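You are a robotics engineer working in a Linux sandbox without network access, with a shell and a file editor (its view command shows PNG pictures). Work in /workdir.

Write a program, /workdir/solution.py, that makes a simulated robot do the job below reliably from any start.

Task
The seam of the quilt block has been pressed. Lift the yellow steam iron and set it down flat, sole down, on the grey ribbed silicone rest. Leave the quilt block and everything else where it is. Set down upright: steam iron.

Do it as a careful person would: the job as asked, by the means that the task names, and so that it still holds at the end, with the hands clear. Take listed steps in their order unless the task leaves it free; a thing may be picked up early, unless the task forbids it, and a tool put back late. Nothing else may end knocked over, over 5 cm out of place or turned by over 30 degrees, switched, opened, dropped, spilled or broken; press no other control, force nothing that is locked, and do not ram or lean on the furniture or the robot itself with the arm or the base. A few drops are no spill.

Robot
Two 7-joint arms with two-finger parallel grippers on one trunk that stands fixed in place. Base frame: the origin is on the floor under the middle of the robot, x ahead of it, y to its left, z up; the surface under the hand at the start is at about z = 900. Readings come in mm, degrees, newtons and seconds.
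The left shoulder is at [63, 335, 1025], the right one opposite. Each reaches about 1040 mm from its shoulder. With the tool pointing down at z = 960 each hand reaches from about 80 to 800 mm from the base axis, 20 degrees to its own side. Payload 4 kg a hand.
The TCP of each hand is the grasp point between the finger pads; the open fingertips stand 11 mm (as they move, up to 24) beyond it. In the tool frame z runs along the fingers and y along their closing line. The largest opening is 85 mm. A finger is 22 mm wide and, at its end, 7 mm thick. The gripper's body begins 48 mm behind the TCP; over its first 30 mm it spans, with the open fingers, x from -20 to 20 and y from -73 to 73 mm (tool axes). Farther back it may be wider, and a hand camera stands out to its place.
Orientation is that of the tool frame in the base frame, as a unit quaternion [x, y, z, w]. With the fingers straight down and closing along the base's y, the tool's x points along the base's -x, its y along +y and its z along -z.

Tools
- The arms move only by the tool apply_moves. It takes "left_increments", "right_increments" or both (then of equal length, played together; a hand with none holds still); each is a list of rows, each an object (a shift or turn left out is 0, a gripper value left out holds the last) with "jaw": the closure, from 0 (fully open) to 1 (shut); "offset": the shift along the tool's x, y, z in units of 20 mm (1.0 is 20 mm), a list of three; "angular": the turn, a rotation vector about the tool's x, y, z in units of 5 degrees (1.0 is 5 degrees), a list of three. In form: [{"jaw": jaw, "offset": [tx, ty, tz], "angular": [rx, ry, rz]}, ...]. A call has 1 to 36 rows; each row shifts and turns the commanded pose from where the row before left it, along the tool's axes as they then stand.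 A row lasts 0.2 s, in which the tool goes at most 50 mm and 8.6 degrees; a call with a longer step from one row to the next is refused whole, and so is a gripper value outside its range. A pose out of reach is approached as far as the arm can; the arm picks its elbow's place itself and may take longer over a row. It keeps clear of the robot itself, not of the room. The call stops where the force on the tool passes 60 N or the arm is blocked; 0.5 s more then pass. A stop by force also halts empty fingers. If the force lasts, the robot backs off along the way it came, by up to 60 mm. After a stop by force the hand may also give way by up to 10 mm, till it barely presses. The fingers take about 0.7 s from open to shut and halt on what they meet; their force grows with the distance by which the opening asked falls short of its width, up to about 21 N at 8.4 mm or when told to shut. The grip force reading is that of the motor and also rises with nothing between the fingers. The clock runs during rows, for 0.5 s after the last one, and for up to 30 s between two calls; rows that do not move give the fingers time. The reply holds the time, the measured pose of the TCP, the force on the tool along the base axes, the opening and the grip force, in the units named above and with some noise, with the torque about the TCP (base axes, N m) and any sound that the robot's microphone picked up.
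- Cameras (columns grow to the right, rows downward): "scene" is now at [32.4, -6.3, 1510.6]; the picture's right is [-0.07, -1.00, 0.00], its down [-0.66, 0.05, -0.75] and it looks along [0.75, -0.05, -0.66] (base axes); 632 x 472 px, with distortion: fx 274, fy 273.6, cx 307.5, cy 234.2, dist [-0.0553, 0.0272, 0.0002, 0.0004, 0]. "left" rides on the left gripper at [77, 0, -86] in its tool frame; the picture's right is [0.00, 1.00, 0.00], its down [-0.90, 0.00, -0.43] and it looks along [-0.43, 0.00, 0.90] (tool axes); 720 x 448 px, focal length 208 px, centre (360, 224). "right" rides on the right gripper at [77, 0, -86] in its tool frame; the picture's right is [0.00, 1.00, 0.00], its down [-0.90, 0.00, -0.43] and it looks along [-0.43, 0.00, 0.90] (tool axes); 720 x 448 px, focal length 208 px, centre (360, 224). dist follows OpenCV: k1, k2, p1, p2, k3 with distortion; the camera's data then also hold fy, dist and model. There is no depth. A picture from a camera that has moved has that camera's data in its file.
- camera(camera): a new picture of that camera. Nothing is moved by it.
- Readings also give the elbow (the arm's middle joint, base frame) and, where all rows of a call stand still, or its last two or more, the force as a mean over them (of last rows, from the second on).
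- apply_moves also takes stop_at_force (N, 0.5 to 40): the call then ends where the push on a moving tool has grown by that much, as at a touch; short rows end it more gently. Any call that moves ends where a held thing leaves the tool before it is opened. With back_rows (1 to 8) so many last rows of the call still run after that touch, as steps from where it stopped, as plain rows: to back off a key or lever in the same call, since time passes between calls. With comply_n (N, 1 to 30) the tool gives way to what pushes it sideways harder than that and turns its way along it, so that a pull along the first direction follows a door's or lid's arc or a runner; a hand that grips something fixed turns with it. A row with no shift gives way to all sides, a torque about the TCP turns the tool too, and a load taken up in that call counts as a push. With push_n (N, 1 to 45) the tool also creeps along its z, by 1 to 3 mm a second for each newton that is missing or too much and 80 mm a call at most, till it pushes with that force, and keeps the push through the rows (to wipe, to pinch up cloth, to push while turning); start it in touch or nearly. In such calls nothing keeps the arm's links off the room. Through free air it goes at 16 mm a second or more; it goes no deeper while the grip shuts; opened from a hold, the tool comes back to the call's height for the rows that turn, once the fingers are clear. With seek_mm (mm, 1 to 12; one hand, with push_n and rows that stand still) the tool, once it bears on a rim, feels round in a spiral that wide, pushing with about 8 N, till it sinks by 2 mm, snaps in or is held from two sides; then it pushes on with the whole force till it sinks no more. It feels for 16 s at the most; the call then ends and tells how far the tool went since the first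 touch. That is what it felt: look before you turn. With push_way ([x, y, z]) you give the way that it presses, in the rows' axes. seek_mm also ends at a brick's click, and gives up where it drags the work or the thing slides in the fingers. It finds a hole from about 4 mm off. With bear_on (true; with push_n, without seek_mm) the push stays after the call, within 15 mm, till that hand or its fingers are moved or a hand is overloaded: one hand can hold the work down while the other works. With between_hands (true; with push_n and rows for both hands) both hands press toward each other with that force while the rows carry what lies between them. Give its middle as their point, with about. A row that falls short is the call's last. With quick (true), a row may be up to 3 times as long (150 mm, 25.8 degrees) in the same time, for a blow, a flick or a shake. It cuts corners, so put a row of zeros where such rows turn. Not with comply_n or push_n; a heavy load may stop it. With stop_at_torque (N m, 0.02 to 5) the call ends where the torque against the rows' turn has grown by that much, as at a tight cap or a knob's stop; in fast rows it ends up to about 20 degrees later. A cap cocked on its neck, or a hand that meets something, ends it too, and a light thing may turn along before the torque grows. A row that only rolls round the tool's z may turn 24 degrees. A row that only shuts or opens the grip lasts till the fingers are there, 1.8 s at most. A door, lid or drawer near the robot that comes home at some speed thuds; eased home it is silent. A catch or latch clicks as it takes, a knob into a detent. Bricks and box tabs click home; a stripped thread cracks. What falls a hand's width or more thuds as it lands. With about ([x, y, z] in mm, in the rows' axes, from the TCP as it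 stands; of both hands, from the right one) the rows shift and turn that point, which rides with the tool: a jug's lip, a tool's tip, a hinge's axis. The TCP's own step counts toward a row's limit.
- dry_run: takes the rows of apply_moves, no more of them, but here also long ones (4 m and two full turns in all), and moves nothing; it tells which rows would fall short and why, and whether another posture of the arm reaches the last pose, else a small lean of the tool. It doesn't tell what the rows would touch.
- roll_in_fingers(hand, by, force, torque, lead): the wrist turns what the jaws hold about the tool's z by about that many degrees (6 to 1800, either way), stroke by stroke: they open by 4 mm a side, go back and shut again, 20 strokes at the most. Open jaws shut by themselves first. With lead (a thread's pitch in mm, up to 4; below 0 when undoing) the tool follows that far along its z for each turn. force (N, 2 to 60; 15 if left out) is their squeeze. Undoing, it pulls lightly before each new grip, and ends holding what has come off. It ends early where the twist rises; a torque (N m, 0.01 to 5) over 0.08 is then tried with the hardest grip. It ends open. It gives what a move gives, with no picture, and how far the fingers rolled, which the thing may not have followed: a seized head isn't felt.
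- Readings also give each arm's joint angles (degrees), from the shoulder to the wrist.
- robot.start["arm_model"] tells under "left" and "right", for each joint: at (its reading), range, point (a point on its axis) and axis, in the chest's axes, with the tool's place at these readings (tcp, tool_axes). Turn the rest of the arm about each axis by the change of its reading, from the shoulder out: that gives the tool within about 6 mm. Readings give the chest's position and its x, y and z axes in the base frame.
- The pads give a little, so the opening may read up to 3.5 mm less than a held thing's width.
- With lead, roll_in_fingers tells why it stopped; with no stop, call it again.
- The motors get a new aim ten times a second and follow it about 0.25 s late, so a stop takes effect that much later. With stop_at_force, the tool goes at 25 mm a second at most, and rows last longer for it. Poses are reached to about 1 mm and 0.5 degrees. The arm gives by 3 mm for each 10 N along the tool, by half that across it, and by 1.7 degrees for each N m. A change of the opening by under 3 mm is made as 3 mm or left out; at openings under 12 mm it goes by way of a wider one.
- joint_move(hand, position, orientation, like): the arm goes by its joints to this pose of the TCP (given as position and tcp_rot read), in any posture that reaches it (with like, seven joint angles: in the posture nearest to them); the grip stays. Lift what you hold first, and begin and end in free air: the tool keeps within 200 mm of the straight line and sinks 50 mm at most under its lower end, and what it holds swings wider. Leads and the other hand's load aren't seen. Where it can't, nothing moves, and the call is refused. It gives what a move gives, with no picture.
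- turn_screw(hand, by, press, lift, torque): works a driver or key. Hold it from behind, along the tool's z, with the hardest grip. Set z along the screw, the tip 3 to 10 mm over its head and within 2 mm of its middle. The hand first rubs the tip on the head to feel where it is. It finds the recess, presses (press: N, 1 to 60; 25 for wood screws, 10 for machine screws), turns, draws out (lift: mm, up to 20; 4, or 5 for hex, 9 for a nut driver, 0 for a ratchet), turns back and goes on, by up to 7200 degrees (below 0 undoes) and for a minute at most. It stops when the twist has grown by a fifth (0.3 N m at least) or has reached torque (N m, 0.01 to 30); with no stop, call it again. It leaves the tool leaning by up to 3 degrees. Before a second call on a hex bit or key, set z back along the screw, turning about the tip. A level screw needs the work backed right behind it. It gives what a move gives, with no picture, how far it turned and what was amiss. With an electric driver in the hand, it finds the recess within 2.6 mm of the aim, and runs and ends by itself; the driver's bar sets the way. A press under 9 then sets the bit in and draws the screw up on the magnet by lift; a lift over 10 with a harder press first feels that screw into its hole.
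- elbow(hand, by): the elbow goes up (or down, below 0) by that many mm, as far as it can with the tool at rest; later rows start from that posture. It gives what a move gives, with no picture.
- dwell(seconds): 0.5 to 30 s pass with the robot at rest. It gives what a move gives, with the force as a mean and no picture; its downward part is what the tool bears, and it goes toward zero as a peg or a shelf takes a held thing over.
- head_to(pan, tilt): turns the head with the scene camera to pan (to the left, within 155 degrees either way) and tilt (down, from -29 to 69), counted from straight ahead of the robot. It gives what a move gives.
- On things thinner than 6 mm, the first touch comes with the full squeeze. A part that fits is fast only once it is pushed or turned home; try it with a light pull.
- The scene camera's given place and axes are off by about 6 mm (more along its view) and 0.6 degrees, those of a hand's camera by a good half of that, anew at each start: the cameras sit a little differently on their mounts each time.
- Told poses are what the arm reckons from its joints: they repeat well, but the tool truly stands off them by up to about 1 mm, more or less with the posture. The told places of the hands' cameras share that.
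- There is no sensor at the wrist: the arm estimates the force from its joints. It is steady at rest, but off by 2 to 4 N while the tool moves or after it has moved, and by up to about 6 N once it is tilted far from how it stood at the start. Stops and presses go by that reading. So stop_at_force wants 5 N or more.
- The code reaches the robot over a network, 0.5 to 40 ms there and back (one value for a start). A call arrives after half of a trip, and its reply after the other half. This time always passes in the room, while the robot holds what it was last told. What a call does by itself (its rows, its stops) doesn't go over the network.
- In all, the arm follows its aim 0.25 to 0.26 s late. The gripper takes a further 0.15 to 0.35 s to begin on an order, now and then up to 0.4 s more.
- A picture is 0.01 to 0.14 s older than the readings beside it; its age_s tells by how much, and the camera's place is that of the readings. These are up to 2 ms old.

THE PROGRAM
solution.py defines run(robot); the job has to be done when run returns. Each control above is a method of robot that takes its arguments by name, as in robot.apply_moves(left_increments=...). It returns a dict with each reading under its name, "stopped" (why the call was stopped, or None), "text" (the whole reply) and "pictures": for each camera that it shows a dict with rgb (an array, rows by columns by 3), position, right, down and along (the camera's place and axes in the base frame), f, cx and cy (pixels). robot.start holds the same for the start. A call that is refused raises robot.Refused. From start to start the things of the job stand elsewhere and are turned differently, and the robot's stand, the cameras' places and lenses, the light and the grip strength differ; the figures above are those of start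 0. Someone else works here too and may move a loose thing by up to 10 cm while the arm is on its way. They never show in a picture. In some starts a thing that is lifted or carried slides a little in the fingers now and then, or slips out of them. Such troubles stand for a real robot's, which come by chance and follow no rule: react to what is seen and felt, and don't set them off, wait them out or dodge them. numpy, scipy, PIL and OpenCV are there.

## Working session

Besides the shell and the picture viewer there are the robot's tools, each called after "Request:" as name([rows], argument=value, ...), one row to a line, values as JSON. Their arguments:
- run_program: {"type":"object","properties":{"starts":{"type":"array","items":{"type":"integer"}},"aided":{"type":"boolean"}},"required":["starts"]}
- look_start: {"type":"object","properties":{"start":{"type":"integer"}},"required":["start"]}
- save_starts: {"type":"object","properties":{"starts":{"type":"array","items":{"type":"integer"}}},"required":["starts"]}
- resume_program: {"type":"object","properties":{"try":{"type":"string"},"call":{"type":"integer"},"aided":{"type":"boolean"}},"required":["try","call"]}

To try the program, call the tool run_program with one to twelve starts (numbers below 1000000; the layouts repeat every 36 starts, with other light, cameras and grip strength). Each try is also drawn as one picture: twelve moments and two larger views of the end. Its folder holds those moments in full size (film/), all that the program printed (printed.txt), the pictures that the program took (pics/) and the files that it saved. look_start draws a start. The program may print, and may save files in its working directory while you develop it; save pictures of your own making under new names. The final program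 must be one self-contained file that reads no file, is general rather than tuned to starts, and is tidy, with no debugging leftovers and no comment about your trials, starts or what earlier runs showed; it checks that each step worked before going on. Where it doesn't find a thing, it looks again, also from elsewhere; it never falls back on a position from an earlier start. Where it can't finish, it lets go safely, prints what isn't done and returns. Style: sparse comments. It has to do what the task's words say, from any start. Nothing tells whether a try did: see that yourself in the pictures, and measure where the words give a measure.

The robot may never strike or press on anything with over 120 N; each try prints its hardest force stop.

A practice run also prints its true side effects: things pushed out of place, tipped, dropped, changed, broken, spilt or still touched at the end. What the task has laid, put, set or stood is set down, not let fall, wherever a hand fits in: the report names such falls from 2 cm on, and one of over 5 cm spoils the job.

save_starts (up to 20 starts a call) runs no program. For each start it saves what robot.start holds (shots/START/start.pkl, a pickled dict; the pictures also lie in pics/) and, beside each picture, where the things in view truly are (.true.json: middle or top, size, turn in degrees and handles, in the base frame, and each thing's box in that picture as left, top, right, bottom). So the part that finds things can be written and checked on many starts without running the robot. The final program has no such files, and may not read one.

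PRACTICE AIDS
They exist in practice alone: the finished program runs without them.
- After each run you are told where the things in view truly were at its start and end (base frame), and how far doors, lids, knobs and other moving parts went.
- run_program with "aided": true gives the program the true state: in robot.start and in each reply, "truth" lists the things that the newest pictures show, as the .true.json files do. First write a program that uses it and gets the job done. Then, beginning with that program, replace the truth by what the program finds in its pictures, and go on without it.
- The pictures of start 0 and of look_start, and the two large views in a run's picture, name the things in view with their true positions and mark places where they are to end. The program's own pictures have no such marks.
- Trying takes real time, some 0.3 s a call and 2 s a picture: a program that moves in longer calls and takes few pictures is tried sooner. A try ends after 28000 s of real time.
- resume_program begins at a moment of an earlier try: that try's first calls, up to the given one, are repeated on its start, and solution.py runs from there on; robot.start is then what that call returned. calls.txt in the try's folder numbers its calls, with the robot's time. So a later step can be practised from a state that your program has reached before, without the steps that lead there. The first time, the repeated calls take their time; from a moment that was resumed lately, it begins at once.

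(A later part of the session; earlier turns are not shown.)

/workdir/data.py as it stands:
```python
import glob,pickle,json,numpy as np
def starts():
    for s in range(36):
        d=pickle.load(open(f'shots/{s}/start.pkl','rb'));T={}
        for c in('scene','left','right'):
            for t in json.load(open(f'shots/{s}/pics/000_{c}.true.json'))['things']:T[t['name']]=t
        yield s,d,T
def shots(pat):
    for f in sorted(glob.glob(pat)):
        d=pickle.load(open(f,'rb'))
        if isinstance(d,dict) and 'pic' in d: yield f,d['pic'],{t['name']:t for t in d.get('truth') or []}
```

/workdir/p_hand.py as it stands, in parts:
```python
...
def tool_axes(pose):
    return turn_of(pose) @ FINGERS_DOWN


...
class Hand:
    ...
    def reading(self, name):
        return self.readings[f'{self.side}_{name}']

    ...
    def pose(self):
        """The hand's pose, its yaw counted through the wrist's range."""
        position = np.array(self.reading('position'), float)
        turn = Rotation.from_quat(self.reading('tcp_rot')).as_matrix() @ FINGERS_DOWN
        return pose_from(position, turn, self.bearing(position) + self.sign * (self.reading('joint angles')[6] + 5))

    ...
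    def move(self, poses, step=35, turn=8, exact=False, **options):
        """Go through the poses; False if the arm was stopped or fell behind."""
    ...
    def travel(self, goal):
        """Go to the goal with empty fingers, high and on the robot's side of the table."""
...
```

Request:
resume_program(try="020_start36", call=23)

```text
start 36: the program ran to its end; ended at 49 s after 2 calls; force stops 0; side effects: iron is still touched; picture: runs/021_start36/film.png
truly, at the start (base frame, mm): steam iron middle [891.0, -90.0, 997.0], turned 52.0 degrees; silicone iron rest middle [493.0, 36.0, 903.0], turned -173.0 degrees; iron heat dial middle [814.0, -187.0, 1073.0], turned to 0.0 degrees (shut 0.0, open 210.0); iron cord middle [669.0, 215.0, 921.0]; checked fabric strip middle [733.0, -332.0, 903.0], its own corners [[688.0, -301.0, 903.0], [688.0, -339.0, 903.0], [779.0, -360.0, 903.0], [778.0, -323.0, 903.0]], 100% lying open; flowered fabric strip middle [735.0, -337.0, 904.0], its own corners [[689.0, -307.0, 904.0], [690.0, -344.0, 904.0], [780.0, -365.0, 903.0], [779.0, -328.0, 903.0]], 100% lying open; dotted fabric strip middle [736.0, -340.0, 906.0], its own corners [[687.0, -316.0, 906.0], [693.0, -352.0, 903.0], [785.0, -363.0, 904.0], [779.0, -326.0, 903.0]], 100% lying open; pale dotted fabric strip middle [733.0, -417.0, 903.0], its own corners [[680.0, -383.0, 903.0], [678.0, -420.0, 903.0], [787.0, -448.0, 903.0], [788.0, -411.0, 903.0]], 100% lying open; pale flowered fabric strip middle [735.0, -421.0, 904.0], its own corners [[678.0, -394.0, 904.0], [681.0, -431.0, 903.0], [792.0, -445.0, 903.0], [789.0, -408.0, 903.0]], 100% lying open
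truly, at the end (base frame, mm): steam iron middle [563.0, -288.0, 985.0], turned -100.0 degrees; silicone iron rest middle [493.0, 36.0, 903.0], turned -173.0 degrees; iron spray button middle [548.0, -319.0, 1048.0], slid to -0.0 (shut 0.0, open 4.0); iron steam button middle [569.0, -323.0, 1047.0], slid to -0.0 (shut 0.0, open 4.0); iron heat dial middle [585.0, -174.0, 1072.0], turned to 0.0 degrees (shut 0.0, open 210.0); iron filler lid middle [547.0, -381.0, 1012.0], turned to -0.0 degrees (shut 0.0, open 88.0); checked fabric strip middle [733.0, -332.0, 903.0], its own corners [[688.0, -301.0, 903.0], [688.0, -339.0, 903.0], [779.0, -360.0, 903.0], [778.0, -323.0, 903.0]], 100% lying open; flowered fabric strip middle [735.0, -337.0, 904.0], its own corners [[689.0, -307.0, 904.0], [690.0, -344.0, 904.0], [780.0, -365.0, 903.0], [779.0, -328.0, 903.0]], 100% lying open; dotted fabric strip middle [736.0, -340.0, 906.0], its own corners [[687.0, -316.0, 906.0], [693.0, -352.0, 903.0], [785.0, -363.0, 904.0], [779.0, -326.0, 903.0]], 100% lying open; pale dotted fabric strip middle [733.0, -417.0, 903.0], its own corners [[680.0, -383.0, 903.0], [678.0, -420.0, 903.0], [787.0, -448.0, 903.0], [788.0, -411.0, 903.0]], 100% lying open; pale flowered fabric strip middle [735.0, -421.0, 904.0], its own corners [[678.0, -394.0, 904.0], [681.0, -431.0, 903.0], [792.0, -445.0, 903.0], [789.0, -408.0, 903.0]], 100% lying open; plain fabric strip middle [736.0, -425.0, 905.0], its own corners [[678.0, -401.0, 907.0], [682.0, -436.0, 903.0], [794.0, -448.0, 903.0], [790.0, -411.0, 904.0]], 100% lying open; iron cord middle [681.0, 193.0, 922.0]; dark striped fabric strip middle [733.0, -501.0, 903.0], its own corners [[666.0, -467.0, 903.0], [665.0, -504.0, 903.0], [800.0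, -532.0, 904.0], [801.0, -495.0, 904.0]], 100% lying open; dark leafy fabric strip middle [734.0, -506.0, 905.0], its own corners [[668.0, -471.0, 904.0], [666.0, -507.0, 903.0], [800.0, -538.0, 903.0], [802.0, -502.0, 905.0]], 100% lying open; leaf print cotton middle [816.0, 419.0, 912.0], its own corners [[761.0, 376.0, 903.0], [787.0, 305.0, 905.0], [931.0, 403.0, 908.0], [818.0, 563.0, 900.0]], 52% lying open
truly, parts that move: iron heat dial turns from 0 (shut) to 210 (open) degrees: 0 at the start, 0 to 0 on the way, 0 at the end; iron steam button slides from 0 (shut) to 4 (open) mm: -0 at the start, -0 to -0 on the way, -0 at the end; iron filler lid turns from 0 (shut) to 88 (open) degrees: -0 at the start, -0 to -0 on the way, -0 at the end; iron spray button slides from 0 (shut) to 4 (open) mm: -0 at the start, -0 to -0 on the way, -0 at the end
  move right 49.2 [ 563. -263. 1032.  -98.  -27.   26.] miss [  13. -341.   -1.   -0.    0.    0.] F [0.6, 0.0, -13.2] w 34.5 [658. 106.  30.] 
time: 49.2
left_position: [552.0, 328.7, 1149.9]
left_tcp_rot: [-0.647, 0.651, -0.361, -0.164]
left_wrist_force: [-1.2, 0.0, 1.3]
left_ft_torque: [-0.15, -0.05, 0.28]
left_grip_width: 85.2
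left_grip_force: 0.1
left_joint angles: [-13.0, 21.8, 21.3, 79.2, -53.0, 93.3, 127.1]
left_elbow: [212.9, 371.1, 1415.0]
right_position: [563.4, -262.6, 1032.3]
right_tcp_rot: [-0.581, 0.751, 0.313, 0.027]
right_wrist_force: [0.6, 0.0, -13.2]
right_ft_torque: [-0.57, -0.06, 0.2]
right_grip_width: 34.5
right_grip_force: 21.5
right_joint angles: [-175.6, -48.8, -140.8, 51.6, -49.2, 117.9, -84.0]
right_elbow: [377.1, -289.0, 1299.0]
right hand out of reach, approached as far as the arm can: row 9 (row 9: joint 1, 6 at its end (1 is at the shoulder); short by 8.0 mm and 0.0 degrees)
right joints allow a turn about the tool's z of: [90.0, -250.0]
chest position: [0.1, 0.0, 1024.8]
chest axes: [[1.0, 0.0, -0
```

```bash
cd /workdir && python - <<'E'
from data import starts
import numpy as np
for s,d,T in starts():
    if s<14 or s in(31,35):print(s,*[(np.round(d[h+'_position']).astype(int).tolist(),np.round(d[h+'_joint angles']).astype(int).tolist()) for h in('left','right')])
    if s==0: print(d['arm_model']['right']['range'])
a=np.array([[d[h+'_position']+d[h+'_joint angles'] for h in('left','right')] for s,d,T in starts()])
print(a.min(0).round(),a.max(0).round(),sep='\n')
E
sed -n 1,14p runs/020_start36/log.txt | cut -c1-150
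```

```text
0 ([360, 110, 1205], [32, 9, -6, 67, 1, 104, 143]) ([420, -188, 1154], [-7, 13, -38, 74, 8, 95, 150])
[[-175.0, 175.0], [-126.0, 126.0], [-175.0, 175.0], [2.0, 145.0], [-175.0, 175.0], [-117.0, 117.0], [-175.0, 175.0]]
1 ([449, 102, 1125], [16, 21, -23, 68, 8, 93, 143]) ([331, -178, 1196], [29, 0, 0, 79, 0, 101, 151])
2 ([351, 136, 1201], [31, 6, -3, 72, 0, 102, 146]) ([398, -230, 1125], [-38, 14, -70, 85, 14, 90, 149])
3 ([343, 153, 1194], [30, 4, -2, 76, 0, 101, 148]) ([332, -175, 1214], [30, 1, 1, 74, 0, 104, 151])
4 ([440, 133, 1125], [6, 18, -31, 73, 9, 92, 144]) ([401, -225, 1167], [133, -20, 91, 80, 20, 99, 142])
5 ([374, 48, 1217], [41, 17, -1, 55, 0, 108, 138]) ([415, -350, 1147], [62, 20, 94, 84, -20, 98, -150])
6 ([329, 183, 1192], [31, 0, 3, 80, 0, 100, 152]) ([422, -182, 1125], [-12, 15, -46, 79, 11, 90, 147])
7 ([416, 196, 1125], [-2, 11, -28, 81, 5, 89, 154]) ([344, -152, 1172], [32, 3, 1, 80, 0, 97, 148])
8 ([397, 232, 1166], [-4, 6, -24, 79, 2, 96, 161]) ([447, -105, 1125], [15, 20, -23, 69, 8, 92, 143])
9 ([424, 176, 1125], [-17, 18, -56, 78, 15, 91, 142]) ([441, -131, 1125], [7, 18, -30, 72, 9, 91, 144])
10 ([337, 167, 1198], [34, 2, 4, 77, 0, 101, 150]) ([348, -143, 1172], [33, 4, 0, 79, 0, 97, 147])
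11 ([342, 157, 1206], [27, 3, -4, 74, 0, 103, 148]) ([409, -210, 1167], [-18, 12, -47, 75, 9, 97, 152])
12 ([354, 128, 1161], [36, 6, 2, 79, 0, 95, 146]) ([358, -118, 1150], [35, 7, -1, 80, 0, 93, 144])
13 ([407, 213, 1165], [-3, 9, -26, 76, 4, 96, 157]) ([363, -98, 1198], [35, 10, -3, 67, 1, 103, 142])
31 ([357, 120, 1190], [33, 8, -3, 72, 0, 101, 144]) ([330, -181, 1197], [30, 0, 1, 79, 0, 101, 151])
35 ([348, 144, 1178], [28, 4, -5, 78, 0, 98, 147]) ([360, -108, 1146], [35, 8, -2, 79, 0, 93, 143])
[[ 314.   48. 1124.  -35.   -4.  -84.   55.   -0.   89.  134.]
 [ 306. -538. 1125.  -46.  -20.  -84.   67.  -20.   90. -150.]]
[[ 449.  235. 1238.   58.   26.   30.   82.   26.  109.  161.]
 [ 447.  -83. 1236.  133.   20.   94.   86.   20.  110.  152.]]
   mount [ 1.5 -1.6 -2. ] 0.07
   mount [-0.9  0.6 -2.6] 0.06
  move left 4.6 [ 440.  410. 1149.  -90.   45.  -15.] miss [-0. -0. -1.  0.  0.  0.] F [-1.8, 0.6, 0.7] w 85.2 [549. 101.  20.] 
  move right 9.1 [ 440. -410. 1150.   90.   45.   15.] miss [ 0. -0.  0.  0.  0.  0.] F [1.4, 1.4, -0.4] w 85.2 [554. 101.  20.] 
   [1 scene]
   fit [21 52 21 52] 146 [ 0.   0.  -2.3]
found rest [493.  41. -84.]  resterr [ 0.3  5.3 -0.8]
   [2 scene]
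found iron [ 892. -101. 1042.   52.    1.    1.]  ironerr [10.7 -7.8 -9.9  0.4  0.8  0.6] tilt 0
  move left 15.7 [ 552.  329. 1150.  -84.   45.  -15.] miss [-1. -1.  0. -0. -0.  0.] F [-2.2, 1.1, 0.9] w 85.2 [571.  88.  23.] 
  move right 20.3 [ 832. -118. 1116.   52.   30.   26.] miss [ 1. -1.  1. -0. -0. -0.] F [-0.7, 0.6, 0.4] w 85.2 [695.  58.  38.] 
   [3 right]
  sight True [ 878. -107. 1051.   52.    0.    0.]  ironerr [-2.1 -0.  -1.4  0.   0.3  0.3] tilt 0
  move right 21.5 [ 843. -117. 1094.   52.   30.   25.] miss [-0. -0.  0. -0.  0.  0.] F [0.0, 1.6, 1.9] w 85.2 [700.  58.  39.] 
```

```bash
cd /workdir && python - <<'E'
from data import starts
import numpy as np
for s,d,T in starts():
    for h in('left','right'):
        q=np.round(d[h+'_joint angles']).astype(int)
        if q[1]<0 or abs(q[0])>45 or abs(q[2])>72: print(s,h,np.round(d[h+'_position']).astype(int).tolist(),q.tolist())
E
cat p_vision.py p_hand.py > solution.py && cat >> solution.py <<'E'
def log(*a): pass
def run(robot):
    r=dict(robot.start)
    h=Hand(robot,r,'right');l=Hand(robot,r,'left')
    def show(t): print(t,r['time'],h.pose().round(0).tolist(),np.round(h.reading('joint angles')).tolist(),np.round(h.reading('elbow')).tolist())
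    def jm(goal,like):
        try:
            r.update(robot.joint_move(hand='right',position=goal[:3].tolist(),orientation=Rotation.from_matrix(tool_axes(goal)).as_quat().tolist(),like=like))
        except robot.Refused as e: print('refused',e)
        show('jm')
    show('start')
    l.travel(np.array([440,410,1150,-90,45,-15.]))
    goal=np.array([440,-410,1150,90,45,15.])
    h.travel(goal);show('standby')
    jm(goal,[-40,17,0,83,50,100,100])
    h.travel(np.array([796,-136,1180,52,30,9.]));show('pre')
    h.move([np.array([560,-260,1180,-98,-12,0.])]);show('lane')
    h.move([np.array([520,150,1180,-98,-27,0.])]);show('lane2')
    h.travel(np.array([450,-100,1150,90,45,15.]));show('standby')
E
```

```text
4 right [401, -225, 1167] [133, -20, 91, 80, 20, 99, 142]
5 right [415, -350, 1147] [62, 20, 94, 84, -20, 98, -150]
16 right [392, -240, 1125] [-46, 20, -84, 86, 19, 92, 143]
21 left [320, 197, 1195] [29, -2, 2, 82, 0, 101, 153]
23 right [318, -201, 1208] [72, -5, 41, 80, 3, 103, 150]
24 right [306, -219, 1236] [105, -15, 59, 77, 13, 110, 137]
25 left [314, 209, 1207] [30, -4, 4, 80, 0, 103, 154]
28 left [409, 210, 1125] [-35, 26, -84, 82, 26, 94, 134]
29 right [313, -209, 1217] [80, -7, 47, 79, 5, 105, 148]
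30 left [318, 201, 1238] [58, -2, 30, 73, 1, 109, 152]
32 right [392, -240, 1147] [-43, 14, -74, 82, 14, 94, 150]
34 left [419, 190, 1125] [-28, 24, -76, 80, 23, 94, 135]
```

Request:
run_program(starts=[4,36], aided=true)

```text
start 4: the program ran to its end; ended at 39 s after 7 calls; force stops 0; side effects: none; picture: runs/022_start4/film.png
truly, at the start (base frame, mm): steam iron middle [841.0, -40.0, 997.0], turned 52.0 degrees; silicone iron rest middle [410.0, 30.0, 903.0], turned -8.0 degrees; iron cord middle [619.0, 265.0, 921.0]; iron heat dial middle [764.0, -137.0, 1073.0], turned to 0.0 degrees (shut 0.0, open 210.0); checked fabric strip middle [683.0, -282.0, 903.0], its own corners [[638.0, -251.0, 903.0], [638.0, -289.0, 903.0], [729.0, -310.0, 903.0], [728.0, -273.0, 903.0]], 100% lying open; flowered fabric strip middle [684.0, -287.0, 904.0], its own corners [[639.0, -257.0, 904.0], [640.0, -294.0, 904.0], [730.0, -315.0, 903.0], [729.0, -278.0, 903.0]], 100% lying open; dotted fabric strip middle [686.0, -290.0, 906.0], its own corners [[637.0, -267.0, 906.0], [642.0, -302.0, 903.0], [735.0, -313.0, 904.0], [729.0, -276.0, 903.0]], 100% lying open; pale dotted fabric strip middle [683.0, -367.0, 903.0], its own corners [[629.0, -333.0, 903.0], [628.0, -370.0, 903.0], [737.0, -399.0, 903.0], [738.0, -361.0, 903.0]], 100% lying open; pale flowered fabric strip middle [685.0, -371.0, 904.0], its own corners [[627.0, -344.0, 904.0], [631.0, -381.0, 903.0], [742.0, -396.0, 903.0], [739.0, -358.0, 903.0]], 100% lying open; plain fabric strip middle [686.0, -375.0, 905.0], its own corners [[628.0, -351.0, 907.0], [632.0, -386.0, 903.0], [744.0, -398.0, 903.0], [740.0, -361.0, 904.0]], 100% lying open; iron steam button middle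 [850.0, -12.0, 1063.0], slid to -0.0 (shut 0.0, open 4.0); dark striped fabric strip middle [683.0, -451.0, 903.0], its own corners [[616.0, -418.0, 903.0], [615.0, -454.0, 903.0], [750.0, -482.0, 904.0], [751.0, -445.0, 904.0]], 100% lying open; dark leafy fabric strip middle [684.0, -457.0, 905.0], its own corners [[618.0, -421.0, 904.0], [616.0, -457.0, 903.0], [750.0, -488.0, 903.0], [752.0, -452.0, 905.0]], 100% lying open
truly, at the end (base frame, mm): steam iron middle [841.0, -40.0, 997.0], turned 52.0 degrees; silicone iron rest middle [410.0, 30.0, 903.0], turned -8.0 degrees; iron cord middle [619.0, 265.0, 921.0]; iron heat dial middle [764.0, -137.0, 1073.0], turned to 0.0 degrees (shut 0.0, open 210.0); checked fabric strip middle [683.0, -282.0, 903.0], its own corners [[638.0, -251.0, 903.0], [638.0, -289.0, 903.0], [729.0, -310.0, 903.0], [728.0, -273.0, 903.0]], 100% lying open; flowered fabric strip middle [684.0, -287.0, 904.0], its own corners [[639.0, -257.0, 904.0], [640.0, -294.0, 904.0], [730.0, -315.0, 903.0], [729.0, -278.0, 903.0]], 100% lying open; dotted fabric strip middle [686.0, -290.0, 906.0], its own corners [[637.0, -267.0, 906.0], [642.0, -302.0, 903.0], [735.0, -313.0, 904.0], [729.0, -276.0, 903.0]], 100% lying open; leaf print cotton middle [766.0, 469.0, 912.0], its own corners [[711.0, 426.0, 903.0], [737.0, 355.0, 905.0], [881.0, 453.0, 908.0], [768.0, 613.0, 900.0]], 52% lying open; iron plug middle [750.0, 608.0, 955.0], turned 0.0 degrees; iron steam button middle [850.0, -12.0, 1063.0], slid to -0.0 (shut 0.0, open 4.0); pale dotted fabric strip middle [683.0, -367.0, 903.0], its own corners [[629.0, -333.0, 903.0], [628.0, -370.0, 903.0], [737.0, -399.0, 903.0], [738.0, -361.0, 903.0]], 100% lying open; iron spray button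 middle [866.0, -25.0, 1063.0], slid to -0.0 (shut 0.0, open 4.0); pale flowered fabric strip middle [685.0, -371.0, 904.0], its own corners [[627.0, -344.0, 904.0], [631.0, -381.0, 903.0], [742.0, -396.0, 903.0], [739.0, -358.0, 903.0]], 100% lying open; plain fabric strip middle [686.0, -375.0, 905.0], its own corners [[628.0, -351.0, 907.0], [632.0, -386.0, 903.0], [744.0, -398.0, 903.0], [740.0, -361.0, 904.0]], 100% lying open
truly, parts that move: iron heat dial turns from 0 (shut) to 210 (open) degrees: 0 at the start, 0 to 0 on the way, 0 at the end; iron steam button slides from 0 (shut) to 4 (open) mm: -0 at the start, -0 to -0 on the way, -0 at the end; presser foot lever turns from 0 (shut) to 50 (open) degrees: 49.4 at the start, 49.4 to 49.4 on the way, 49.4 at the end; iron spray button slides from 0 (shut) to 4 (open) mm: -0 at the start, -0 to -0 on the way, -0 at the end; iron filler lid turns from 0 (shut) to 88 (open) degrees: -0 at the start, -0 to -0 on the way, -0 at the end; bobbin cover slides from 0 (shut) to 45 (open) mm: 0 at the start, 0 to 0 on the way, 0 at the end; needle bar slides from 0 (shut) to 24 (open) mm: 0.1 at the start, 0.1 to 0.1 on the way, 0.1 at the end; presser foot slides from 0 (shut) to 9 (open) mm: 8.9 at the start, 8.9 to 8.9 on the way, 8.9 at the end
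start 0.0 [401.0, -225.0, 1167.0, 180.0, -0.0, 0.0] [133.0, -20.0, 91.0, 80.0, 20.0, 99.0, 142.0] [160.0, -421.0, 1424.0]
standby 9.0 [440.0, -410.0, 1150.0, 90.0, 45.0, 15.0] [92.0, -32.0, 108.0, 84.0, -16.0, 88.0, 115.0] [82.0, -548.0, 1384.0]
jm 17.3 [440.0, -410.0, 1150.0, 90.0, 45.0, 15.0] [-79.0, 29.0, -59.0, 82.0, -22.0, 90.0, 120.0] [89.0, -525.0, 1397.0]
pre 21.5 [771.0, -141.0, 1180.0, 52.0, 30.0, 9.0] [4.0, 48.0, -28.0, 19.0, 12.0, 86.0, 38.0] [369.0, -312.0, 1310.0]
lane 27.2 [560.0, -260.0, 1180.0, -98.0, -12.0, -0.0] [-2.0, 26.0, -5.0, 49.0, -10.0, 102.0, -103.0] [246.0, -341.0, 1402.0]
lane2 30.5 [520.0, 150.0, 1181.0, -98.0, -27.0, -0.0] [35.0, 38.0, -7.0, 34.0, -13.0, 88.0, -140.0] [274.0, -185.0, 1356.0]
standby 38.5 [450.0, -101.0, 1150.0, 90.0, 45.0, 15.0] [-4.0, 4.0, -6.0, 101.0, -49.0, 68.0, 111.0] [91.0, -338.0, 1444.0]

start 36: the program ran to its end; ended at 32 s after 7 calls; force stops 0; side effects: none; picture: runs/022_start36/film.png
truly, at the start (base frame, mm): steam iron middle [891.0, -90.0, 997.0], turned 52.0 degrees; silicone iron rest middle [493.0, 36.0, 903.0], turned -173.0 degrees; iron heat dial middle [814.0, -187.0, 1073.0], turned to 0.0 degrees (shut 0.0, open 210.0); iron cord middle [669.0, 215.0, 921.0]; checked fabric strip middle [733.0, -332.0, 903.0], its own corners [[688.0, -301.0, 903.0], [688.0, -339.0, 903.0], [779.0, -360.0, 903.0], [778.0, -323.0, 903.0]], 100% lying open; flowered fabric strip middle [735.0, -337.0, 904.0], its own corners [[689.0, -307.0, 904.0], [690.0, -344.0, 904.0], [780.0, -365.0, 903.0], [779.0, -328.0, 903.0]], 100% lying open; dotted fabric strip middle [736.0, -340.0, 906.0], its own corners [[687.0, -316.0, 906.0], [693.0, -352.0, 903.0], [785.0, -363.0, 904.0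], [779.0, -326.0, 903.0]], 100% lying open; pale dotted fabric strip middle [733.0, -417.0, 903.0], its own corners [[680.0, -383.0, 903.0], [678.0, -420.0, 903.0], [787.0, -448.0, 903.0], [788.0, -411.0, 903.0]], 100% lying open; pale flowered fabric strip middle [735.0, -421.0, 904.0], its own corners [[678.0, -394.0, 904.0], [681.0, -431.0, 903.0], [792.0, -445.0, 903.0], [789.0, -408.0, 903.0]], 100% lying open
truly, at the end (base frame, mm): steam iron middle [891.0, -90.0, 997.0], turned 52.0 degrees; silicone iron rest middle [493.0, 36.0, 903.0], turned -173.0 degrees; iron cord middle [669.0, 215.0, 921.0]; iron heat dial middle [814.0, -187.0, 1073.0], turned to 0.0 degrees (shut 0.0, open 210.0); iron plug middle [800.0, 558.0, 955.0], turned 0.0 degrees; checked fabric strip middle [733.0, -332.0, 903.0], its own corners [[688.0, -301.0, 903.0], [688.0, -339.0, 903.0], [779.0, -360.0, 903.0], [778.0, -323.0, 903.0]], 100% lying open; flowered fabric strip middle [735.0, -337.0, 904.0], its own corners [[689.0, -307.0, 904.0], [690.0, -344.0, 904.0], [780.0, -365.0, 903.0], [779.0, -328.0, 903.0]], 100% lying open; leaf print cotton middle [816.0, 419.0, 912.0], its own corners [[761.0, 376.0, 903.0], [787.0, 305.0, 905.0], [931.0, 403.0, 908.0], [818.0, 563.0, 900.0]], 52% lying open; dotted fabric strip middle [736.0, -340.0, 906.0], its own corners [[687.0, -316.0, 906.0], [693.0, -352.0, 903.0], [785.0, -363.0, 904.0], [779.0, -326.0, 903.0]], 100% lying open
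truly, parts that move: iron heat dial turns from 0 (shut) to 210 (open) degrees: 0 at the start, 0 to 0 on the way, 0 at the end; iron steam button slides from 0 (shut) to 4 (open) mm: -0 at the start, -0 to -0 on the way, -0 at the end; iron filler lid turns from 0 (shut) to 88 (open) degrees: -0 at the start, -0 to -0 on the way, -0 at the end; needle bar slides from 0 (shut) to 24 (open) mm: 0.1 at the start, 0.1 to 0.1 on the way, 0.1 at the end; presser foot lever turns from 0 (shut) to 50 (open) degrees: 49.4 at the start, 49.4 to 49.4 on the way, 49.4 at the end
start 0.0 [416.0, -196.0, 1125.0, 180.0, -0.0, 0.0] [-23.0, 17.0, -60.0, 81.0, 14.0, 91.0, 145.0] [163.0, -384.0, 1429.0]
standby 9.0 [440.0, -410.0, 1150.0, 90.0, 45.0, 15.0] [-70.0, 23.0, -41.0, 82.0, -30.0, 94.0, 128.0] [108.0, -484.0, 1413.0]
jm 10.5 [440.0, -410.0, 1150.0, 90.0, 45.0, 15.0] [-79.0, 29.0, -59.0, 82.0, -22.0, 90.0, 120.0] [88.0, -525.0, 1397.0]
pre 15.0 [761.0, -141.0, 1181.0, 52.0, 30.0, 9.0] [3.0, 45.0, -29.0, 25.0, 11.0, 83.0, 38.0] [355.0, -323.0, 1324.0]
lane 20.8 [559.0, -260.0, 1180.0, -98.0, -12.0, -0.0] [-1.0, 26.0, -3.0, 49.0, -11.0, 102.0, -102.0] [245.0, -338.0, 1402.0]
lane2 23.7 [520.0, 150.0, 1178.0, -98.0, -26.0, -0.0] [36.0, 38.0, -5.0, 33.0, -14.0, 88.0, -140.0] [274.0, -179.0, 1355.0]
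standby 31.6 [450.0, -101.0, 1149.0, 90.0, 45.0, 15.0] [-4.0, 4.0, -6.0, 102.0, -49.0, 67.0, 112.0] [90.0, -337.0, 1444.0]
```

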